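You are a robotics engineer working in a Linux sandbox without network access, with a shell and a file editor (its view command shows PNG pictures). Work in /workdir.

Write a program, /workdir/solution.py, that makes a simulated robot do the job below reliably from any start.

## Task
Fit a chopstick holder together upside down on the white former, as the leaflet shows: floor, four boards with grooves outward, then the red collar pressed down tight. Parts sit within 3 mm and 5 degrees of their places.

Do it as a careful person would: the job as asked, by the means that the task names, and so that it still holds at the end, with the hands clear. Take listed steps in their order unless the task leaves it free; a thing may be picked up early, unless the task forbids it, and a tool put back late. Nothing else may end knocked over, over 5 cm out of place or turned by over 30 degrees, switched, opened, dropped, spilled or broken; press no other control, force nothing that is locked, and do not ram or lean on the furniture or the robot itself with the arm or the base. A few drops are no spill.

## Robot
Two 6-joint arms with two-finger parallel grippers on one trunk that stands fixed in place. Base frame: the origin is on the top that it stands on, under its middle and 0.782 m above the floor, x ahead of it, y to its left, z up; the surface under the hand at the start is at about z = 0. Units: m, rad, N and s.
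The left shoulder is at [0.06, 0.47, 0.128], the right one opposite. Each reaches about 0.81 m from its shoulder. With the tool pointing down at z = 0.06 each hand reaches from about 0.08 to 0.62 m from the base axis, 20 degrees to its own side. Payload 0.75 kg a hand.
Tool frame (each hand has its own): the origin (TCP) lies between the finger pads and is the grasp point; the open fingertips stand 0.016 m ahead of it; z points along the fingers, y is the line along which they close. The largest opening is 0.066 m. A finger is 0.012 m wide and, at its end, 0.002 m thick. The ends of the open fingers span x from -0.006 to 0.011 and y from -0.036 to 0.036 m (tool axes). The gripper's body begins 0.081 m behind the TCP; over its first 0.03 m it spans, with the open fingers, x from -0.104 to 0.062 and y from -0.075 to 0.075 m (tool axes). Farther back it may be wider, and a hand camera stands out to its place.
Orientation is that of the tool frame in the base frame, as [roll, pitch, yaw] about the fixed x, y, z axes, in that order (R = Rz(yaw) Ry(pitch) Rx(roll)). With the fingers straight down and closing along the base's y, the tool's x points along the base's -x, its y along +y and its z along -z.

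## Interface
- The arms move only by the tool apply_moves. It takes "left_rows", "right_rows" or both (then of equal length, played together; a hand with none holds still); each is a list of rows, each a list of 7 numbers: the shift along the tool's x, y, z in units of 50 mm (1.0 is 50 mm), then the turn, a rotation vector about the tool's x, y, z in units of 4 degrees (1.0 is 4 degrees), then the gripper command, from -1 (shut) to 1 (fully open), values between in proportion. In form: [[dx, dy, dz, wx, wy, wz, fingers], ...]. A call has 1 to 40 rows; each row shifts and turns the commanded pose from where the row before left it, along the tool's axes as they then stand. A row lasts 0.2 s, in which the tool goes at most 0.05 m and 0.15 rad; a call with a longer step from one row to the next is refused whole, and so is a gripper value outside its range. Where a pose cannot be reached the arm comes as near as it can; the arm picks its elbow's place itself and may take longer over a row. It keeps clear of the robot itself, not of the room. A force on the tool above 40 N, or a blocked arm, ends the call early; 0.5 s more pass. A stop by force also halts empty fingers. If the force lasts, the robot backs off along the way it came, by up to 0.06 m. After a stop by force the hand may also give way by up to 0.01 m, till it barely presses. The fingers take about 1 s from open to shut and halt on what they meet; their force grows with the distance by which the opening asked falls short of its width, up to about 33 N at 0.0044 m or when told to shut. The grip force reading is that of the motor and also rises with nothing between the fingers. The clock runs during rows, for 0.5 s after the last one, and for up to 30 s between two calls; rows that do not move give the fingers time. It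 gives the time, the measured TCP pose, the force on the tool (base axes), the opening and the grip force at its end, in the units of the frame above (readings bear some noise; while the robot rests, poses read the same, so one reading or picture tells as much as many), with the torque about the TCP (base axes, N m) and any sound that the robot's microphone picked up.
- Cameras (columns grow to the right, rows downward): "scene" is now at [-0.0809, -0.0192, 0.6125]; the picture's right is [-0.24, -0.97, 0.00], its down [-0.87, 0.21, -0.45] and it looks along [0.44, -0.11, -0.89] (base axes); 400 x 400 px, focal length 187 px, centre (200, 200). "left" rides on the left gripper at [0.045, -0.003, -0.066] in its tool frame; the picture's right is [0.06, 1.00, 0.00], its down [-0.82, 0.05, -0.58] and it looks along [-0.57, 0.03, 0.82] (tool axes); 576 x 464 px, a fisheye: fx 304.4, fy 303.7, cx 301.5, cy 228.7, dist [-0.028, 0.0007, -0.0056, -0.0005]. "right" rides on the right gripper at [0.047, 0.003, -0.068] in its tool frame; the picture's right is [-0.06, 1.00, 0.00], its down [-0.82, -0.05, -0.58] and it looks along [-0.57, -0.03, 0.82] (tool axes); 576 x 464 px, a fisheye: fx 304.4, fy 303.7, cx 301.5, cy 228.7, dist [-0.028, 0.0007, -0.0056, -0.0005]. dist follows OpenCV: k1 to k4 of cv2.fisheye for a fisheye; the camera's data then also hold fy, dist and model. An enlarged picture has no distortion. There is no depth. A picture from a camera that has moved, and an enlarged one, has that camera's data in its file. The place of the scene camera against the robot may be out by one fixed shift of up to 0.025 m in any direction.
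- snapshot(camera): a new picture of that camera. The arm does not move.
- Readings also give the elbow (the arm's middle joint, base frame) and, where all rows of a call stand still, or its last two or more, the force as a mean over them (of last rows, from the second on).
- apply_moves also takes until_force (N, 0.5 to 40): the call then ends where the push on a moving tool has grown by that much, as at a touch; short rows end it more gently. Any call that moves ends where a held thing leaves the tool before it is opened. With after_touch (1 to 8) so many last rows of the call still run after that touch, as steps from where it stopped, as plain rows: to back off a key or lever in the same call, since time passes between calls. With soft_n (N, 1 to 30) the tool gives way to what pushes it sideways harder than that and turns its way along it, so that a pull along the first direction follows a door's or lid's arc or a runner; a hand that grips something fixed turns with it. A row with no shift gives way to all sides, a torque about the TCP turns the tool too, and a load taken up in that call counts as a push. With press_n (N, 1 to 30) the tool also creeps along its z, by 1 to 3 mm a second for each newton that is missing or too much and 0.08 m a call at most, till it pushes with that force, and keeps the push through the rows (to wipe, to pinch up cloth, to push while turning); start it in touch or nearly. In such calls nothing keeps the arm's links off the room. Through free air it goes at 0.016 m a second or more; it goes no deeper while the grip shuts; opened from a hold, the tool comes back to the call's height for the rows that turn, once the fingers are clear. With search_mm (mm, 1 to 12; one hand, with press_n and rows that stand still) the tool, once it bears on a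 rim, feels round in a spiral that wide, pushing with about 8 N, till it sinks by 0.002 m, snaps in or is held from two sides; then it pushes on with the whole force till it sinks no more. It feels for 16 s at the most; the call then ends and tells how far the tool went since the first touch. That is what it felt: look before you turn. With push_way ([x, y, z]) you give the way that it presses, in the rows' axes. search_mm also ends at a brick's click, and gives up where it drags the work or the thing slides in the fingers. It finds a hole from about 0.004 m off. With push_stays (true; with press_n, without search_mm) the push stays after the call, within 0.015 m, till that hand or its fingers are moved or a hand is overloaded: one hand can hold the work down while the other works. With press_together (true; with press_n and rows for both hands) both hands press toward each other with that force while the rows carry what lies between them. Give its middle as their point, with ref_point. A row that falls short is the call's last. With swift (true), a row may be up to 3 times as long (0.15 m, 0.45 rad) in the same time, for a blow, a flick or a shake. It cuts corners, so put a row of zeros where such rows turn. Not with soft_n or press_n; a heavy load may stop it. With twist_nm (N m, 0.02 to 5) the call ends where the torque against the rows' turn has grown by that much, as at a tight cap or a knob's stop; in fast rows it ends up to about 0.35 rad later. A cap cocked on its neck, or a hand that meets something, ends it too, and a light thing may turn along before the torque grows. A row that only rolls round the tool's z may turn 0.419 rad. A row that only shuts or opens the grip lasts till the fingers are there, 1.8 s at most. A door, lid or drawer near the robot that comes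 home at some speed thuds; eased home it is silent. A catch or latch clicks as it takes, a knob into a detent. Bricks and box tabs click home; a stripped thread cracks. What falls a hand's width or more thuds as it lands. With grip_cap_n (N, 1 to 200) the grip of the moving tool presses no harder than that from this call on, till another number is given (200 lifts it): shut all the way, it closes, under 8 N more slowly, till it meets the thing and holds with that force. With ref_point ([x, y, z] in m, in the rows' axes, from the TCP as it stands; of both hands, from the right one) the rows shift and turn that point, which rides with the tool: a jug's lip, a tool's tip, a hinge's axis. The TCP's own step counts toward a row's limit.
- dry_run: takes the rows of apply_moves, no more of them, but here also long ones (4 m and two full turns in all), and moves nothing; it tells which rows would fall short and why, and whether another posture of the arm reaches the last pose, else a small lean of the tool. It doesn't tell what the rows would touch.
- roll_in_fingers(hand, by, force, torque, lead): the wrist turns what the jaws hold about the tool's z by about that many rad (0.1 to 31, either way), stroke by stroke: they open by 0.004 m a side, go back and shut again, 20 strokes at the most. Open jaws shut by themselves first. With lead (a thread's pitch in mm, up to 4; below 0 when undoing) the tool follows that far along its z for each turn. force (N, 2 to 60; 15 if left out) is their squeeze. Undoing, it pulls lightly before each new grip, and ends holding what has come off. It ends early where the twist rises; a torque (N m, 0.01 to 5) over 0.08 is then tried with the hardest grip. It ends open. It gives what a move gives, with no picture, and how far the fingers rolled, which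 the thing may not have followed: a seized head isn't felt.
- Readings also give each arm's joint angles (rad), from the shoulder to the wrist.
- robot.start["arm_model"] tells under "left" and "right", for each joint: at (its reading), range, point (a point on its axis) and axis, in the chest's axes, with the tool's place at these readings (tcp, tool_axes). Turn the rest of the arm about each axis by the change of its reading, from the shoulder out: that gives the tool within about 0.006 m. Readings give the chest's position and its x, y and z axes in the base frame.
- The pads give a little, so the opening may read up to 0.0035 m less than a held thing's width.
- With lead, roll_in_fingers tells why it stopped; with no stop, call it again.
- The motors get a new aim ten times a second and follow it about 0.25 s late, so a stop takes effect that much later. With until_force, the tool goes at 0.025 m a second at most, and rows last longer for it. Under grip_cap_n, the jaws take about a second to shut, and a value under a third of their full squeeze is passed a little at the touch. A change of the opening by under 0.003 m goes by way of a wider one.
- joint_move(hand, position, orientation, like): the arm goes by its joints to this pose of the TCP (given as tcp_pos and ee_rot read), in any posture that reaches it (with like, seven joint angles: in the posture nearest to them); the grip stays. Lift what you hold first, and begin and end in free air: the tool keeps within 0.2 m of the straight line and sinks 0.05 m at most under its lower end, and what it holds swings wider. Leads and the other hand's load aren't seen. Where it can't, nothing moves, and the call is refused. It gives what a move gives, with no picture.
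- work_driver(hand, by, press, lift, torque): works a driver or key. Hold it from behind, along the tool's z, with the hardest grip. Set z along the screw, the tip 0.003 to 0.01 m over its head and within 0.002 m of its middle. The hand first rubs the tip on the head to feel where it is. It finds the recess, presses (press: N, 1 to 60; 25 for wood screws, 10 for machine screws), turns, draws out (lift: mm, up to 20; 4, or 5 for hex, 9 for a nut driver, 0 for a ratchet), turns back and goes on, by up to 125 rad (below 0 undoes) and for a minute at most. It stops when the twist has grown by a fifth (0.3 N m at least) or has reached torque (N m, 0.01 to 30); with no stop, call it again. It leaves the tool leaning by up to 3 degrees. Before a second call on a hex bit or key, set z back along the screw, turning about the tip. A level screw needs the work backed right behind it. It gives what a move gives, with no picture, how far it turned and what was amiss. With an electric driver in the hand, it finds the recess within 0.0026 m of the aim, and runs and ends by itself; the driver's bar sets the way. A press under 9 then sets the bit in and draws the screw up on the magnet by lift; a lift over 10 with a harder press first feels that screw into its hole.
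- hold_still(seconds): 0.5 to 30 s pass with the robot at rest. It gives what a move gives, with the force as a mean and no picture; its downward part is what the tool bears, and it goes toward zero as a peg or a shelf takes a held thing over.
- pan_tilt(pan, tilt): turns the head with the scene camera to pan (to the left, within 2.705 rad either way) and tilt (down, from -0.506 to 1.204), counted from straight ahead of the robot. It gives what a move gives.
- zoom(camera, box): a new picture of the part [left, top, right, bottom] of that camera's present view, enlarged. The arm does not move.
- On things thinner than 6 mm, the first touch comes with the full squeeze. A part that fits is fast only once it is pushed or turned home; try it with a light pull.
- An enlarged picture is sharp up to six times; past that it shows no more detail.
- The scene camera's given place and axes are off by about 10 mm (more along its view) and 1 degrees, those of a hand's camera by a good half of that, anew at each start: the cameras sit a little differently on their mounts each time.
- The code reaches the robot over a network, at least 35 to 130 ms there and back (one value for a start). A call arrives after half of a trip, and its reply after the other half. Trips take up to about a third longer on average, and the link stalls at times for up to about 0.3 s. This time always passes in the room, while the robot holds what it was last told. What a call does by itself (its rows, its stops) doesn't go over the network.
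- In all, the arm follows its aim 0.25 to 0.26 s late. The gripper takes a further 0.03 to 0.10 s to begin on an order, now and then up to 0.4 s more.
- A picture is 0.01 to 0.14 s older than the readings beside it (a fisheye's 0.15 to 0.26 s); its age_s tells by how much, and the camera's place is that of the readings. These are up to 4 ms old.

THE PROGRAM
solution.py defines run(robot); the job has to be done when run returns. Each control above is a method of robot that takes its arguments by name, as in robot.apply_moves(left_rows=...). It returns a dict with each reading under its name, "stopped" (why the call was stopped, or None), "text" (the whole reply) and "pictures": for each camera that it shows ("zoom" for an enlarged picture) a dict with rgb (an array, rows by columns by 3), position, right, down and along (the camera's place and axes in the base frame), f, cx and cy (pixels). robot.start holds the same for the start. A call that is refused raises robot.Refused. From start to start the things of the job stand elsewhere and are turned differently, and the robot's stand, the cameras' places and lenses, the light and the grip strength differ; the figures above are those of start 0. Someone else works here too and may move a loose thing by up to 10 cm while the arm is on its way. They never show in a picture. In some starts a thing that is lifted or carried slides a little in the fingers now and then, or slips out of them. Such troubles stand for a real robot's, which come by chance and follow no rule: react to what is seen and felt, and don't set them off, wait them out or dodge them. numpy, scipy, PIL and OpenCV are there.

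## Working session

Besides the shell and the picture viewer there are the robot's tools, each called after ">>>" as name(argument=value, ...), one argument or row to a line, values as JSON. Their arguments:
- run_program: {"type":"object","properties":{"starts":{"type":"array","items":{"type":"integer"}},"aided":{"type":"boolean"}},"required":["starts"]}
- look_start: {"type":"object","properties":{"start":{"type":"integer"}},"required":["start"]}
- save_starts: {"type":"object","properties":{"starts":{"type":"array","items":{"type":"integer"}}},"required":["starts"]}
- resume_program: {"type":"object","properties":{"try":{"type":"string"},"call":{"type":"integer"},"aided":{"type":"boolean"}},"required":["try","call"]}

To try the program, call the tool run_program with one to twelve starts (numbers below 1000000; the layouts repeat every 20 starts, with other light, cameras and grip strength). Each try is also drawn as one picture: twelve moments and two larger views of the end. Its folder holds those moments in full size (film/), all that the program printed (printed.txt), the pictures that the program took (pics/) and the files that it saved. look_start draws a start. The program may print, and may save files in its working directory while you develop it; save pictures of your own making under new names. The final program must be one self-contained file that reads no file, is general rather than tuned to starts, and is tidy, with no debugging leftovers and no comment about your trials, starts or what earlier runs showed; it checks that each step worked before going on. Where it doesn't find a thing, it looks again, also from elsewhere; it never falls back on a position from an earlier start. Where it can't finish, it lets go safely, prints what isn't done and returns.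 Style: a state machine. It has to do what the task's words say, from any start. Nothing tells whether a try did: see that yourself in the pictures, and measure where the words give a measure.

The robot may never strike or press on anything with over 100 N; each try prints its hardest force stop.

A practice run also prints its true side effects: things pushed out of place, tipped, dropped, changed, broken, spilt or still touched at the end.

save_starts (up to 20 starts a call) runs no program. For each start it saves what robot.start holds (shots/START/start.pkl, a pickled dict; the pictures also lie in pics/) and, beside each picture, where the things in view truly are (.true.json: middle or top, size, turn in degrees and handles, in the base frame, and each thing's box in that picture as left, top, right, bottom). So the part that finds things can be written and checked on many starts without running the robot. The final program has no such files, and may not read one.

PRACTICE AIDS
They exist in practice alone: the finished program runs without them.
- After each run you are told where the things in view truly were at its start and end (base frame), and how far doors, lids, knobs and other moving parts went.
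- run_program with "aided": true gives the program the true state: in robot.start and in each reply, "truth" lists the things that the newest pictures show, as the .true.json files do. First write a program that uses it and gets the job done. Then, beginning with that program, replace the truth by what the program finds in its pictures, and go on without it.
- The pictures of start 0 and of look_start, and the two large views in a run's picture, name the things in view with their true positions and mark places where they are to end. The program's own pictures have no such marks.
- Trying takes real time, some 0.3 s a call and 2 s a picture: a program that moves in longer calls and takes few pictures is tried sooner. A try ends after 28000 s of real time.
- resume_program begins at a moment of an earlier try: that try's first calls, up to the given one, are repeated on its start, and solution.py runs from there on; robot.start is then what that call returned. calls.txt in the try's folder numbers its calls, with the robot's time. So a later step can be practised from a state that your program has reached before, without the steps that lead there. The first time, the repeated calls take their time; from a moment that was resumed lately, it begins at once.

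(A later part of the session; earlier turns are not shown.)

>>> run_program(
  starts=[612,786,777,750,753,797,721,755,726,720,722,744],
)

```text
start 612: the program ran to its end; ended at 677 s after 448 calls; force stops 0; side effects: none; picture: runs/042_start612/film.png
truly, at the start (base frame, m): narrow side board middle [0.214, 0.17, 0.068], turned -90.0 degrees; narrow side board middle [0.355, -0.295, 0.068], turned -89.0 degrees; wide side board middle [0.374, 0.171, 0.068], turned -90.0 degrees; wide side board middle [0.294, 0.171, 0.068], turned -90.0 degrees; floor piece middle [0.24, 0.075, 0.028], turned -90.0 degrees; clamping collar middle [0.122, -0.278, 0.016], turned -174.0 degrees; gluing former middle [0.275, -0.1, 0.06], turned -90.0 degrees; holder leaflet middle [0.566, -0.026, 0.133], turned -87.0 degrees; rough wooden holder middle [0.32, 0.34, 0.032], turned -162.0 degrees; rough wooden holder middle [0.235, 0.32, 0.032], turned -160.0 degrees; rough wooden holder middle [0.405, 0.365, 0.032], turned -157.0 degrees; parts board middle [0.29, 0.126, 0.014], turned -90.0 degrees; rough wooden holder middle [0.53, 0.3, 0.059], turned -62.0 degrees; rough wooden holder middle [0.3, 0.49, 0.032], turned -110.0 degrees; rough wooden holder middle [0.475, -0.331, 0.059], turned -82.0 degrees; parts board middle [0.271, -0.331, 0.014], turned -89.0 degrees
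truly, at the end (base frame, m): narrow side board middle [0.275, -0.071, 0.073], turned 180.0 degrees; narrow side board middle [0.275, -0.129, 0.073], turned 0.0 degrees; wide side board middle [0.304, -0.1, 0.073], turned 90.0 degrees; wide side board middle [0.246, -0.1, 0.073], turned -90.0 degrees; floor piece middle [0.275, -0.1, 0.116], turned -90.0 degrees; clamping collar middle [0.275, -0.1, 0.071], turned -90.0 degrees; grinder switch middle [0.398, -0.546, 0.068], slid to -0.0 (shut 0.0, open 0.012); rough wooden holder middle [0.32, 0.34, 0.032], turned -162.0 degrees; speed dial middle [0.289, -0.568, 0.025], turned to 90.0 degrees (shut 0.0, open 180.0); angle grinder middle [0.364, -0.537, 0.034], turned -4.0 degrees; rough wooden holder middle [0.235, 0.32, 0.032], turned -160.0 degrees; rough wooden holder middle [0.3, 0.49, 0.032], turned -110.0 degrees; rough wooden holder middle [0.405, 0.365, 0.032], turned -157.0 degrees; sanding pad middle [0.485, -0.483, 0.049], turned to -0.0 degrees (shut 0.0, open 360.0); mounted sanding disc middle [0.485, -0.472, 0.05], turned -4.0 degrees; parts board middle [0.271, -0.331, 0.014], turned -89.0 degrees
truly, parts that move: grinder switch slides from 0 (shut) to 12 (open) mm: -0 at the start, -0 to -0 on the way, -0 at the end; sanding pad turns from 0 (shut) to 360 (open) degrees: -0 at the start, -0 to -0 on the way, -0 at the end; speed dial turns from 0 (shut) to 180 (open) degrees: 90 at the start, 90 to 90 on the way, 90 at the end

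start 786: the program ran to its end; ended at 738 s after 450 calls; force stops 0; side effects: none; picture: runs/042_start786/film.png
truly, at the start (base frame, m): narrow side board middle [0.224, 0.21, 0.068], turned -93.0 degrees; narrow side board middle [0.398, -0.247, 0.068], turned -93.0 degrees; wide side board middle [0.384, 0.203, 0.068], turned -93.0 degrees; wide side board middle [0.304, 0.207, 0.068], turned -93.0 degrees; floor piece middle [0.246, 0.114, 0.028], turned -93.0 degrees; clamping collar middle [0.215, -0.359, 0.017], turned 171.0 degrees; gluing former middle [0.325, -0.05, 0.06], turned -90.0 degrees; rough wooden holder middle [0.37, 0.39, 0.032], turned -162.0 degrees; rough wooden holder middle [0.455, 0.415, 0.032], turned -157.0 degrees; rough wooden holder middle [0.285, 0.37, 0.032], turned -160.0 degrees; rough wooden holder middle [0.35, 0.54, 0.032], turned -110.0 degrees; parts board middle [0.298, 0.162, 0.014], turned -93.0 degrees; rough wooden holder middle [0.58, 0.35, 0.059], turned -62.0 degrees; holder leaflet middle [0.549, 0.073, 0.133], turned -92.0 degrees; wood chip middle [0.54, 0.494, 0.004], turned 108.0 degrees; parts board middle [0.312, -0.279, 0.014], turned -93.0 degrees
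truly, at the end (base frame, m): narrow side board middle [0.325, -0.021, 0.073], turned 180.0 degrees; narrow side board middle [0.325, -0.079, 0.073], turned 0.0 degrees; wide side board middle [0.354, -0.05, 0.073], turned 90.0 degrees; wide side board middle [0.296, -0.05, 0.073], turned -90.0 degrees; floor piece middle [0.325, -0.05, 0.116], turned -90.0 degrees; clamping collar middle [0.325, -0.05, 0.071], turned 90.0 degrees; rough wooden holder middle [0.285, 0.37, 0.032], turned -160.0 degrees; speed dial middle [0.339, -0.518, 0.025], turned to 90.0 degrees (shut 0.0, open 180.0); grinder switch middle [0.448, -0.496, 0.068], slid to -0.0 (shut 0.0, open 0.012); rough wooden holder middle [0.37, 0.39, 0.032], turned -162.0 degrees; angle grinder middle [0.414, -0.487, 0.034], turned -4.0 degrees; rough wooden holder middle [0.35, 0.54, 0.032], turned -110.0 degrees; rough wooden holder middle [0.455, 0.415, 0.032], turned -157.0 degrees; sanding pad middle [0.535, -0.433, 0.049], turned to -0.0 degrees (shut 0.0, open 360.0); mounted sanding disc middle [0.535, -0.422, 0.05], turned -4.0 degrees; parts board middle [0.312, -0.279, 0.014], turned -93.0 degrees
truly, parts that move: grinder switch slides from 0 (shut) to 12 (open) mm: -0 at the start, -0 to -0 on the way, -0 at the end; sanding pad turns from 0 (shut) to 360 (open) degrees: -0 at the start, -0 to -0 on the way, -0 at the end; speed dial turns from 0 (shut) to 180 (open) degrees: 90 at the start, 90 to 90 on the way, 90 at the end

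start 777: the program ran to its end; ended at 1151 s after 638 calls; force stops 3, the hardest at 47 N; side effects: none; picture: runs/042_start777/film.png
truly, at the start (base frame, m): narrow side board middle [0.303, 0.099, 0.068], turned -86.0 degrees; narrow side board middle [0.402, -0.343, 0.068], turned -93.0 degrees; wide side board middle [0.463, 0.109, 0.068], turned -86.0 degrees; wide side board middle [0.383, 0.104, 0.068], turned -86.0 degrees; floor piece middle [0.334, 0.006, 0.028], turned -86.0 degrees; clamping collar middle [0.222, -0.384, 0.018], turned 121.0 degrees; gluing former middle [0.325, -0.15, 0.06], turned -90.0 degrees; rough wooden holder middle [0.285, 0.27, 0.032], turned -160.0 degrees; rough wooden holder middle [0.37, 0.29, 0.032], turned -162.0 degrees; parts board middle [0.381, 0.059, 0.014], turned -86.0 degrees; rough wooden holder middle [0.455, 0.315, 0.032], turned -157.0 degrees; holder leaflet middle [0.623, -0.06, 0.133], turned -90.0 degrees; rough wooden holder middle [0.58, 0.25, 0.059], turned -62.0 degrees; rough wooden holder middle [0.35, 0.44, 0.032], turned -110.0 degrees; parts board middle [0.316, -0.374, 0.014], turned -93.0 degrees; rough wooden holder middle [0.525, -0.381, 0.059], turned -82.0 degrees
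truly, at the end (base frame, m): narrow side board middle [0.325, -0.121, 0.073], turned 180.0 degrees; narrow side board middle [0.325, -0.179, 0.073], turned 0.0 degrees; wide side board middle [0.319, -0.235, 0.012], turned -96.0 degrees; wide side board middle [0.296, -0.149, 0.073], turned -90.0 degrees; floor piece middle [0.325, -0.15, 0.116], turned -90.0 degrees; clamping collar middle [0.222, -0.383, 0.018], turned 122.0 degrees; rough wooden holder middle [0.35, 0.44, 0.032], turned -110.0 degrees; grinder switch middle [0.448, -0.596, 0.068], slid to -0.0 (shut 0.0, open 0.012); rough wooden holder middle [0.285, 0.27, 0.032], turned -160.0 degrees; speed dial middle [0.339, -0.618, 0.025], turned to 90.0 degrees (shut 0.0, open 180.0); rough wooden holder middle [0.37, 0.29, 0.032], turned -162.0 degrees; angle grinder middle [0.414, -0.587, 0.034], turned -4.0 degrees; hand brush middle [0.32, 0.63, 0.039], turned -82.0 degrees; parts board middle [0.316, -0.371, 0.014], turned -93.0 degrees; rough wooden holder middle [0.455, 0.315, 0.032], turned -157.0 degrees; mounted sanding disc middle [0.535, -0.522, 0.05], turned -4.0 degrees
truly, parts that move: grinder switch slides from 0 (shut) to 12 (open) mm: -0 at the start, -0 to -0 on the way, -0 at the end; sanding pad turns from 0 (shut) to 360 (open) degrees: -0 at the start, -0 to -0 on the way, -0 at the end; speed dial turns from 0 (shut) to 180 (open) degrees: 90 at the start, 90 to 90 on the way, 90 at the end

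start 750: the program ran to its end; ended at 640 s after 436 calls; force stops 0; side effects: none; picture: runs/042_start750/film.png
truly, at the start (base frame, m): narrow side board middle [0.241, 0.103, 0.068], turned -88.0 degrees; narrow side board middle [0.426, -0.333, 0.068], turned -94.0 degrees; wide side board middle [0.401, 0.109, 0.068], turned -88.0 degrees; wide side board middle [0.321, 0.106, 0.068], turned -88.0 degrees; floor piece middle [0.27, 0.009, 0.028], turned -88.0 degrees; clamping collar middle [0.285, -0.34, 0.018], turned 82.0 degrees; gluing former middle [0.325, -0.15, 0.06], turned -90.0 degrees; parts board middle [0.318, 0.061, 0.014], turned -88.0 degrees; rough wooden holder middle [0.285, 0.27, 0.032], turned -160.0 degrees; rough wooden holder middle [0.37, 0.29, 0.032], turned -162.0 degrees; rough wooden holder middle [0.455, 0.315, 0.032], turned -157.0 degrees; parts board middle [0.339, -0.361, 0.014], turned -94.0 degrees; holder leaflet middle [0.599, -0.035, 0.133], turned -93.0 degrees; rough wooden holder middle [0.58, 0.25, 0.059], turned -62.0 degrees; rough wooden holder middle [0.525, -0.381, 0.059], turned -82.0 degrees; rough wooden holder middle [0.35, 0.44, 0.032], turned -110.0 degrees
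truly, at the end (base frame, m): narrow side board middle [0.325, -0.121, 0.073], turned 180.0 degrees; narrow side board middle [0.325, -0.179, 0.073], turned 0.0 degrees; wide side board middle [0.354, -0.15, 0.073], turned 90.0 degrees; wide side board middle [0.296, -0.15, 0.073], turned -90.0 degrees; floor piece middle [0.325, -0.15, 0.116], turned -90.0 degrees; clamping collar middle [0.325, -0.15, 0.071], turned 90.0 degrees; rough wooden holder middle [0.35, 0.44, 0.032], turned -110.0 degrees; grinder switch middle [0.448, -0.596, 0.068], slid to -0.0 (shut 0.0, open 0.012); rough wooden holder middle [0.285, 0.27, 0.032], turned -160.0 degrees; speed dial middle [0.339, -0.618, 0.025], turned to 90.0 degrees (shut 0.0, open 180.0); rough wooden holder middle [0.37, 0.29, 0.032], turned -162.0 degrees; angle grinder middle [0.414, -0.587, 0.034], turned -4.0 degrees; hand brush middle [0.32, 0.63, 0.039], turned -82.0 degrees; parts board middle [0.339, -0.361, 0.014], turned -94.0 degrees; rough wooden holder middle [0.455, 0.315, 0.032], turned -157.0 degrees; mounted sanding disc middle [0.535, -0.522, 0.05], turned -4.0 degrees
truly, parts that move: grinder switch slides from 0 (shut) to 12 (open) mm: -0 at the start, -0 to -0 on the way, -0 at the end; sanding pad turns from 0 (shut) to 360 (open) degrees: -0 at the start, -0 to -0 on the way, -0 at the end; speed dial turns from 0 (shut) to 180 (open) degrees: 90 at the start, 90 to 90 on the way, 90 at the end

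start 753: the program ran to its end; ended at 669 s after 448 calls; force stops 0; side effects: none; picture: runs/042_start753/film.png
truly, at the start (base frame, m): narrow side board middle [0.285, 0.118, 0.068], turned -95.0 degrees; narrow side board middle [0.432, -0.316, 0.068], turned -92.0 degrees; wide side board middle [0.444, 0.103, 0.068], turned -95.0 degrees; wide side board middle [0.364, 0.111, 0.068], turned -95.0 degrees; floor piece middle [0.301, 0.021, 0.028], turned -95.0 degrees; clamping collar middle [0.274, -0.418, 0.018], turned -17.0 degrees; gluing former middle [0.325, -0.15, 0.06], turned -90.0 degrees; rough wooden holder middle [0.285, 0.27, 0.032], turned -160.0 degrees; parts board middle [0.355, 0.066, 0.014], turned -95.0 degrees; rough wooden holder middle [0.37, 0.29, 0.032], turned -162.0 degrees; rough wooden holder middle [0.455, 0.315, 0.032], turned -157.0 degrees; parts board middle [0.346, -0.347, 0.014], turned -92.0 degrees; holder leaflet middle [0.612, -0.098, 0.133], turned -89.0 degrees; rough wooden holder middle [0.58, 0.25, 0.059], turned -62.0 degrees; rough wooden holder middle [0.35, 0.44, 0.032], turned -110.0 degrees; rough wooden holder middle [0.525, -0.381, 0.059], turned -82.0 degrees
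truly, at the end (base frame, m): narrow side board middle [0.325, -0.121, 0.073], turned 180.0 degrees; narrow side board middle [0.325, -0.179, 0.073], turned 0.0 degrees; wide side board middle [0.354, -0.15, 0.073], turned 90.0 degrees; wide side board middle [0.296, -0.15, 0.073], turned -90.0 degrees; floor piece middle [0.325, -0.15, 0.116], turned -90.0 degrees; clamping collar middle [0.325, -0.15, 0.071], turned 90.0 degrees; rough wooden holder middle [0.35, 0.44, 0.032], turned -110.0 degrees; rough wooden holder middle [0.285, 0.27, 0.032], turned -160.0 degrees; grinder switch middle [0.448, -0.596, 0.068], slid to -0.0 (shut 0.0, open 0.012); speed dial middle [0.339, -0.618, 0.025], turned to 90.0 degrees (shut 0.0, open 180.0); rough wooden holder middle [0.37, 0.29, 0.032], turned -162.0 degrees; angle grinder middle [0.414, -0.587, 0.034], turned -4.0 degrees; hand brush middle [0.32, 0.63, 0.039], turned -82.0 degrees; parts board middle [0.346, -0.348, 0.014], turned -92.0 degrees; rough wooden holder middle [0.455, 0.315, 0.032], turned -157.0 degrees; mounted sanding disc middle [0.535, -0.522, 0.05], turned -4.0 degrees
truly, parts that move: grinder switch slides from 0 (shut) to 12 (open) mm: -0 at the start, -0 to -0 on the way, -0 at the end; sanding pad turns from 0 (shut) to 360 (open) degrees: -0 at the start, -0 to -0 on the way, -0 at the end; speed dial turns from 0 (shut) to 180 (open) degrees: 90 at the start, 90 to 90 on the way, 90 at the end

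start 797: the program ran to its end; ended at 755 s after 472 calls; force stops 0; side effects: none; picture: runs/042_start797/film.png
truly, at the start (base frame, m): narrow side board middle [0.303, 0.099, 0.068], turned -86.0 degrees; narrow side board middle [0.402, -0.343, 0.068], turned -93.0 degrees; wide side board middle [0.463, 0.109, 0.068], turned -86.0 degrees; wide side board middle [0.383, 0.104, 0.068], turned -86.0 degrees; floor piece middle [0.334, 0.006, 0.028], turned -86.0 degrees; clamping collar middle [0.222, -0.385, 0.018], turned 121.0 degrees; gluing former middle [0.325, -0.15, 0.06], turned -90.0 degrees; rough wooden holder middle [0.285, 0.27, 0.032], turned -160.0 degrees; rough wooden holder middle [0.37, 0.29, 0.032], turned -162.0 degrees; parts board middle [0.381, 0.059, 0.014], turned -86.0 degrees; rough wooden holder middle [0.455, 0.315, 0.032], turned -157.0 degrees; holder leaflet middle [0.623, -0.06, 0.133], turned -90.0 degrees; rough wooden holder middle [0.35, 0.44, 0.032], turned -110.0 degrees; rough wooden holder middle [0.58, 0.25, 0.059], turned -62.0 degrees; parts board middle [0.316, -0.374, 0.014], turned -93.0 degrees; rough wooden holder middle [0.525, -0.381, 0.059], turned -82.0 degrees
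truly, at the end (base frame, m): narrow side board middle [0.325, -0.121, 0.073], turned 180.0 degrees; narrow side board middle [0.325, -0.179, 0.073], turned 0.0 degrees; wide side board middle [0.354, -0.15, 0.073], turned 90.0 degrees; wide side board middle [0.296, -0.15, 0.073], turned -90.0 degrees; floor piece middle [0.325, -0.15, 0.116], turned -90.0 degrees; clamping collar middle [0.325, -0.15, 0.071], turned 90.0 degrees; rough wooden holder middle [0.35, 0.44, 0.032], turned -110.0 degrees; grinder switch middle [0.448, -0.596, 0.068], slid to -0.0 (shut 0.0, open 0.012); speed dial middle [0.339, -0.618, 0.025], turned to 90.0 degrees (shut 0.0, open 180.0); rough wooden holder middle [0.285, 0.27, 0.032], turned -160.0 degrees; rough wooden holder middle [0.37, 0.29, 0.032], turned -162.0 degrees; angle grinder middle [0.414, -0.587, 0.034], turned -4.0 degrees; hand brush middle [0.32, 0.63, 0.039], turned -82.0 degrees; parts board middle [0.316, -0.374, 0.014], turned -93.0 degrees; rough wooden holder middle [0.455, 0.315, 0.032], turned -157.0 degrees; mounted sanding disc middle [0.535, -0.522, 0.05], turned -4.0 degrees
truly, parts that move: grinder switch slides from 0 (shut) to 12 (open) mm: -0 at the start, -0 to -0 on the way, -0 at the end; sanding pad turns from 0 (shut) to 360 (open) degrees: -0 at the start, -0 to -0 on the way, -0 at the end; speed dial turns from 0 (shut) to 180 (open) degrees: 90 at the start, 90 to 90 on the way, 90 at the end

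start 721: the program ran to its end; ended at 1186 s after 829 calls; force stops 0; side effects: none; picture: runs/042_start721/film.png
truly, at the start (base frame, m): narrow side board middle [0.257, 0.096, 0.068], turned -89.0 degrees; narrow side board middle [0.357, -0.314, 0.068], turned -86.0 degrees; wide side board middle [0.417, 0.098, 0.068], turned -89.0 degrees; wide side board middle [0.337, 0.097, 0.068], turned -89.0 degrees; floor piece middle [0.284, 0.001, 0.028], turned -89.0 degrees; clamping collar middle [0.26, -0.42, 0.018], turned -93.0 degrees; gluing former middle [0.325, -0.15, 0.06], turned -90.0 degrees; rough wooden holder middle [0.285, 0.27, 0.032], turned -160.0 degrees; parts board middle [0.333, 0.052, 0.014], turned -89.0 degrees; rough wooden holder middle [0.37, 0.29, 0.032], turned -162.0 degrees; rough wooden holder middle [0.455, 0.315, 0.032], turned -157.0 degrees; holder leaflet middle [0.594, -0.076, 0.133], turned -86.0 degrees; rough wooden holder middle [0.58, 0.25, 0.059], turned -62.0 degrees; rough wooden holder middle [0.35, 0.44, 0.032], turned -110.0 degrees; parts board middle [0.276, -0.355, 0.014], turned -86.0 degrees; rough wooden holder middle [0.525, -0.381, 0.059], turned -82.0 degrees
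truly, at the end (base frame, m): narrow side board middle [0.325, -0.121, 0.073], turned 180.0 degrees; narrow side board middle [0.325, -0.179, 0.073], turned 0.0 degrees; wide side board middle [0.354, -0.15, 0.073], turned 90.0 degrees; wide side board middle [0.296, -0.15, 0.073], turned -90.0 degrees; floor piece middle [0.325, -0.15, 0.116], turned -90.0 degrees; clamping collar middle [0.325, -0.15, 0.07], turned -90.0 degrees; rough wooden holder middle [0.35, 0.44, 0.032], turned -110.0 degrees; grinder switch middle [0.448, -0.595, 0.068], slid to -0.0 (shut 0.0, open 0.012); rough wooden holder middle [0.285, 0.27, 0.032], turned -160.0 degrees; speed dial middle [0.338, -0.614, 0.025], turned to 90.0 degrees (shut 0.0, open 180.0); rough wooden holder middle [0.37, 0.29, 0.032], turned -162.0 degrees; angle grinder middle [0.415, -0.585, 0.034], turned -6.0 degrees; hand brush middle [0.32, 0.63, 0.039], turned -82.0 degrees; parts board middle [0.276, -0.355, 0.014], turned -86.0 degrees; rough wooden holder middle [0.455, 0.315, 0.032], turned -157.0 degrees; mounted sanding disc middle [0.537, -0.523, 0.05], turned -6.0 degrees
truly, parts that move: grinder switch slides from 0 (shut) to 12 (open) mm: -0 at the start, -0 to -0 on the way, -0 at the end; sanding pad turns from 0 (shut) to 360 (open) degrees: -0 at the start, -0 to 2.2 on the way, 2.2 at the end; speed dial turns from 0 (shut) to 180 (open) degrees: 90 at the start, 90 to 90 on the way, 90 at the end

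start 755: the program ran to its end; ended at 715 s after 467 calls; force stops 0; side effects: none; picture: runs/042_start755/film.png
truly, at the start (base frame, m): narrow side board middle [0.258, 0.145, 0.068], turned -89.0 degrees; narrow side board middle [0.372, -0.289, 0.068], turned -88.0 degrees; wide side board middle [0.418, 0.147, 0.068], turned -89.0 degrees; wide side board middle [0.338, 0.146, 0.068], turned -89.0 degrees; floor piece middle [0.284, 0.05, 0.028], turned -89.0 degrees; clamping collar middle [0.217, -0.362, 0.018], turned 78.0 degrees; gluing former middle [0.325, -0.1, 0.06], turned -90.0 degrees; parts board middle [0.334, 0.101, 0.014], turned -89.0 degrees; rough wooden holder middle [0.285, 0.32, 0.032], turned -160.0 degrees; rough wooden holder middle [0.37, 0.34, 0.032], turned -162.0 degrees; holder leaflet middle [0.616, -0.056, 0.133], turned -94.0 degrees; rough wooden holder middle [0.455, 0.365, 0.032], turned -157.0 degrees; parts board middle [0.289, -0.328, 0.014], turned -88.0 degrees; rough wooden holder middle [0.58, 0.3, 0.059], turned -62.0 degrees; rough wooden holder middle [0.525, -0.331, 0.059], turned -82.0 degrees; rough wooden holder middle [0.35, 0.49, 0.032], turned -110.0 degrees
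truly, at the end (base frame, m): narrow side board middle [0.325, -0.071, 0.073], turned -180.0 degrees; narrow side board middle [0.325, -0.129, 0.073], turned 0.0 degrees; wide side board middle [0.354, -0.1, 0.073], turned 90.0 degrees; wide side board middle [0.296, -0.1, 0.073], turned -90.0 degrees; floor piece middle [0.325, -0.1, 0.116], turned -90.0 degrees; clamping collar middle [0.325, -0.1, 0.071], turned 90.0 degrees; grinder switch middle [0.448, -0.546, 0.068], slid to -0.0 (shut 0.0, open 0.012); rough wooden holder middle [0.285, 0.32, 0.032], turned -160.0 degrees; speed dial middle [0.339, -0.568, 0.025], turned to 90.0 degrees (shut 0.0, open 180.0); rough wooden holder middle [0.35, 0.49, 0.032], turned -110.0 degrees; rough wooden holder middle [0.37, 0.34, 0.032], turned -162.0 degrees; angle grinder middle [0.414, -0.537, 0.034], turned -4.0 degrees; rough wooden holder middle [0.455, 0.365, 0.032], turned -157.0 degrees; parts board middle [0.289, -0.328, 0.014], turned -88.0 degrees; sanding pad middle [0.535, -0.483, 0.049], turned to -0.0 degrees (shut 0.0, open 360.0); mounted sanding disc middle [0.535, -0.472, 0.05], turned -4.0 degrees
truly, parts that move: grinder switch slides from 0 (shut) to 12 (open) mm: -0 at the start, -0 to -0 on the way, -0 at the end; sanding pad turns from 0 (shut) to 360 (open) degrees: -0 at the start, -0 to -0 on the way, -0 at the end; speed dial turns from 0 (shut) to 180 (open) degrees: 90 at the start, 90 to 90 on the way, 90 at the end

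start 726: the program ran to its end; ended at 774 s after 484 calls; force stops 0; side effects: none; picture: runs/042_start726/film.png
truly, at the start (base frame, m): narrow side board middle [0.224, 0.21, 0.068], turned -92.0 degrees; narrow side board middle [0.398, -0.247, 0.068], turned -93.0 degrees; wide side board middle [0.384, 0.203, 0.068], turned -92.0 degrees; wide side board middle [0.304, 0.207, 0.068], turned -92.0 degrees; floor piece middle [0.246, 0.114, 0.028], turned -92.0 degrees; clamping collar middle [0.215, -0.359, 0.017], turned 171.0 degrees; grinder switch middle [0.448, -0.496, 0.068], slid to -0.0 (shut 0.0, open 0.012); angle grinder middle [0.414, -0.487, 0.034], turned -4.0 degrees; speed dial middle [0.339, -0.518, 0.025], turned to 90.0 degrees (shut 0.0, open 180.0); sanding pad middle [0.535, -0.432, 0.049], turned to -0.0 degrees (shut 0.0, open 360.0); mounted sanding disc middle [0.535, -0.422, 0.05], turned -4.0 degrees; rough wooden holder middle [0.37, 0.39, 0.032], turned -162.0 degrees; rough wooden holder middle [0.285, 0.37, 0.032], turned -160.0 degrees; rough wooden holder middle [0.455, 0.415, 0.032], turned -157.0 degrees; rough wooden holder middle [0.525, -0.281, 0.059], turned -82.0 degrees; rough wooden holder middle [0.58, 0.35, 0.059], turned -62.0 degrees
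truly, at the end (base frame, m): narrow side board middle [0.325, -0.021, 0.073], turned -180.0 degrees; narrow side board middle [0.325, -0.079, 0.073], turned 0.0 degrees; wide side board middle [0.354, -0.05, 0.073], turned 90.0 degrees; wide side board middle [0.296, -0.05, 0.073], turned -90.0 degrees; floor piece middle [0.325, -0.05, 0.116], turned -90.0 degrees; clamping collar middle [0.325, -0.05, 0.071], turned 90.0 degrees; rough wooden holder middle [0.285, 0.37, 0.032], turned -160.0 degrees; speed dial middle [0.339, -0.518, 0.025], turned to 90.0 degrees (shut 0.0, open 180.0); grinder switch middle [0.448, -0.496, 0.068], slid to -0.0 (shut 0.0, open 0.012); rough wooden holder middle [0.37, 0.39, 0.032], turned -162.0 degrees; angle grinder middle [0.414, -0.487, 0.034], turned -4.0 degrees; rough wooden holder middle [0.35, 0.54, 0.032], turned -110.0 degrees; rough wooden holder middle [0.455, 0.415, 0.032], turned -157.0 degrees; sanding pad middle [0.535, -0.432, 0.049], turned to -0.0 degrees (shut 0.0, open 360.0); mounted sanding disc middle [0.535, -0.422, 0.05], turned -4.0 degrees; parts board middle [0.312, -0.279, 0.014], turned -93.0 degrees
truly, parts that move: grinder switch slides from 0 (shut) to 12 (open) mm: -0 at the start, -0 to -0 on the way, -0 at the end; speed dial turns from 0 (shut) to 180 (open) degrees: 90 at the start, 90 to 90 on the way, 90 at the end; sanding pad turns from 0 (shut) to 360 (open) degrees: -0 at the start, -0 to -0 on the way, -0 at the end

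start 720: the program ran to its end; ended at 665 s after 430 calls; force stops 0; side effects: none; picture: runs/042_start720/film.png
truly, at the start (base frame, m): narrow side board middle [0.251, 0.103, 0.068], turned -87.0 degrees; narrow side board middle [0.369, -0.331, 0.068], turned -94.0 degrees; wide side board middle [0.411, 0.112, 0.068], turned -87.0 degrees; wide side board middle [0.331, 0.108, 0.068], turned -87.0 degrees; floor piece middle [0.282, 0.01, 0.028], turned -87.0 degrees; clamping collar middle [0.262, -0.324, 0.018], turned 4.0 degrees; gluing former middle [0.325, -0.15, 0.06], turned -90.0 degrees; parts board middle [0.329, 0.062, 0.014], turned -87.0 degrees; rough wooden holder middle [0.285, 0.27, 0.032], turned -160.0 degrees; rough wooden holder middle [0.37, 0.29, 0.032], turned -162.0 degrees; rough wooden holder middle [0.455, 0.315, 0.032], turned -157.0 degrees; holder leaflet middle [0.614, -0.074, 0.133], turned -87.0 degrees; rough wooden holder middle [0.58, 0.25, 0.059], turned -62.0 degrees; parts board middle [0.283, -0.361, 0.014], turned -94.0 degrees; rough wooden holder middle [0.35, 0.44, 0.032], turned -110.0 degrees; rough wooden holder middle [0.525, -0.381, 0.059], turned -82.0 degrees
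truly, at the end (base frame, m): narrow side board middle [0.325, -0.121, 0.073], turned 180.0 degrees; narrow side board middle [0.325, -0.179, 0.073], turned 0.0 degrees; wide side board middle [0.354, -0.15, 0.073], turned 90.0 degrees; wide side board middle [0.296, -0.15, 0.073], turned -90.0 degrees; floor piece middle [0.325, -0.15, 0.116], turned -90.0 degrees; clamping collar middle [0.325, -0.15, 0.071], turned 90.0 degrees; rough wooden holder middle [0.35, 0.44, 0.032], turned -110.0 degrees; grinder switch middle [0.448, -0.596, 0.068], slid to -0.0 (shut 0.0, open 0.012); rough wooden holder middle [0.285, 0.27, 0.032], turned -160.0 degrees; speed dial middle [0.339, -0.618, 0.025], turned to 90.0 degrees (shut 0.0, open 180.0); rough wooden holder middle [0.37, 0.29, 0.032], turned -162.0 degrees; angle grinder middle [0.414, -0.587, 0.034], turned -4.0 degrees; hand brush middle [0.32, 0.63, 0.039], turned -82.0 degrees; parts board middle [0.283, -0.361, 0.014], turned -94.0 degrees; rough wooden holder middle [0.455, 0.315, 0.032], turned -157.0 degrees; mounted sanding disc middle [0.535, -0.522, 0.05], turned -4.0 degrees
truly, parts that move: sanding pad turns from 0 (shut) to 360 (open) degrees: -0 at the start, -0 to -0 on the way, -0 at the end; grinder switch slides from 0 (shut) to 12 (open) mm: -0 at the start, -0 to -0 on the way, -0 at the end; speed dial turns from 0 (shut) to 180 (open) degrees: 90 at the start, 90 to 90 on the way, 90 at the end

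start 722: the program ran to its end; ended at 791 s after 504 calls; force stops 0; side effects: none; picture: runs/042_start722/film.png
truly, at the start (base frame, m): narrow side board middle [0.23, 0.092, 0.068], turned -84.0 degrees; narrow side board middle [0.385, -0.34, 0.068], turned -92.0 degrees; wide side board middle [0.389, 0.108, 0.068], turned -84.0 degrees; wide side board middle [0.31, 0.1, 0.068], turned -84.0 degrees; floor piece middle [0.265, 0.0, 0.028], turned -84.0 degrees; clamping collar middle [0.238, -0.398, 0.018], turned 82.0 degrees; gluing former middle [0.325, -0.15, 0.06], turned -90.0 degrees; rough wooden holder middle [0.285, 0.27, 0.032], turned -160.0 degrees; rough wooden holder middle [0.37, 0.29, 0.032], turned -162.0 degrees; parts board middle [0.31, 0.055, 0.014], turned -84.0 degrees; rough wooden holder middle [0.455, 0.315, 0.032], turned -157.0 degrees; holder leaflet middle [0.601, -0.072, 0.133], turned -83.0 degrees; rough wooden holder middle [0.35, 0.44, 0.032], turned -110.0 degrees; rough wooden holder middle [0.58, 0.25, 0.059], turned -62.0 degrees; parts board middle [0.3, -0.372, 0.014], turned -92.0 degrees; rough wooden holder middle [0.525, -0.381, 0.059], turned -82.0 degrees
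truly, at the end (base frame, m): narrow side board middle [0.325, -0.121, 0.073], turned 180.0 degrees; narrow side board middle [0.325, -0.179, 0.073], turned 0.0 degrees; wide side board middle [0.354, -0.15, 0.073], turned 90.0 degrees; wide side board middle [0.296, -0.15, 0.073], turned -90.0 degrees; floor piece middle [0.325, -0.15, 0.116], turned -90.0 degrees; clamping collar middle [0.325, -0.15, 0.07], turned -90.0 degrees; rough wooden holder middle [0.35, 0.44, 0.032], turned -110.0 degrees; rough wooden holder middle [0.285, 0.27, 0.032], turned -160.0 degrees; grinder switch middle [0.448, -0.596, 0.068], slid to -0.0 (shut 0.0, open 0.012); speed dial middle [0.339, -0.618, 0.025], turned to 90.0 degrees (shut 0.0, open 180.0); rough wooden holder middle [0.37, 0.29, 0.032], turned -162.0 degrees; angle grinder middle [0.414, -0.587, 0.034], turned -4.0 degrees; hand brush middle [0.32, 0.63, 0.039], turned -82.0 degrees; parts board middle [0.3, -0.372, 0.014], turned -92.0 degrees; rough wooden holder middle [0.455, 0.315, 0.032], turned -157.0 degrees; mounted sanding disc middle [0.535, -0.522, 0.05], turned -4.0 degrees
truly, parts that move: grinder switch slides from 0 (shut) to 12 (open) mm: -0 at the start, -0 to -0 on the way, -0 at the end; sanding pad turns from 0 (shut) to 360 (open) degrees: -0 at the start, -0 to -0 on the way, -0 at the end; speed dial turns from 0 (shut) to 180 (open) degrees: 90 at the start, 90 to 90 on the way, 90 at the end

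start 744: the program ran to its end; ended at 860 s after 619 calls; force stops 0; side effects: none; picture: runs/042_start744/film.png
truly, at the start (base frame, m): narrow side board middle [0.255, 0.092, 0.068], turned -85.0 degrees; narrow side board middle [0.43, -0.315, 0.068], turned -90.0 degrees; wide side board middle [0.414, 0.107, 0.068], turned -85.0 degrees; wide side board middle [0.335, 0.1, 0.068], turned -85.0 degrees; floor piece middle [0.289, 0.0, 0.028], turned -85.0 degrees; clamping collar middle [0.221, -0.328, 0.018], turned 0.0 degrees; gluing former middle [0.325, -0.15, 0.06], turned -90.0 degrees; rough wooden holder middle [0.285, 0.27, 0.032], turned -160.0 degrees; rough wooden holder middle [0.37, 0.29, 0.032], turned -162.0 degrees; parts board middle [0.334, 0.054, 0.014], turned -85.0 degrees; rough wooden holder middle [0.455, 0.315, 0.032], turned -157.0 degrees; holder leaflet middle [0.621, -0.084, 0.133], turned -87.0 degrees; rough wooden holder middle [0.58, 0.25, 0.059], turned -62.0 degrees; rough wooden holder middle [0.35, 0.44, 0.032], turned -110.0 degrees; parts board middle [0.345, -0.35, 0.014], turned -90.0 degrees; rough wooden holder middle [0.525, -0.381, 0.059], turned -82.0 degrees
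truly, at the end (base frame, m): narrow side board middle [0.325, -0.121, 0.073], turned -180.0 degrees; narrow side board middle [0.325, -0.179, 0.073], turned 0.0 degrees; wide side board middle [0.354, -0.15, 0.073], turned 90.0 degrees; wide side board middle [0.296, -0.15, 0.073], turned -90.0 degrees; floor piece middle [0.325, -0.15, 0.116], turned -90.0 degrees; clamping collar middle [0.325, -0.15, 0.071], turned -90.0 degrees; rough wooden holder middle [0.35, 0.44, 0.032], turned -110.0 degrees; grinder switch middle [0.448, -0.596, 0.068], slid to -0.0 (shut 0.0, open 0.012); rough wooden holder middle [0.285, 0.27, 0.032], turned -160.0 degrees; speed dial middle [0.339, -0.618, 0.025], turned to 90.0 degrees (shut 0.0, open 180.0); rough wooden holder middle [0.37, 0.29, 0.032], turned -162.0 degrees; angle grinder middle [0.414, -0.587, 0.034], turned -4.0 degrees; hand brush middle [0.32, 0.63, 0.039], turned -82.0 degrees; parts board middle [0.345, -0.35, 0.014], turned -90.0 degrees; rough wooden holder middle [0.455, 0.315, 0.032], turned -157.0 degrees; mounted sanding disc middle [0.535, -0.522, 0.05], turned -4.0 degrees
truly, parts that move: grinder switch slides from 0 (shut) to 12 (open) mm: -0 at the start, -0 to -0 on the way, -0 at the end; sanding pad turns from 0 (shut) to 360 (open) degrees: -0 at the start, -0 to -0 on the way, -0 at the end; speed dial turns from 0 (shut) to 180 (open) degrees: 90 at the start, 90 to 90 on the way, 90 at the end
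```

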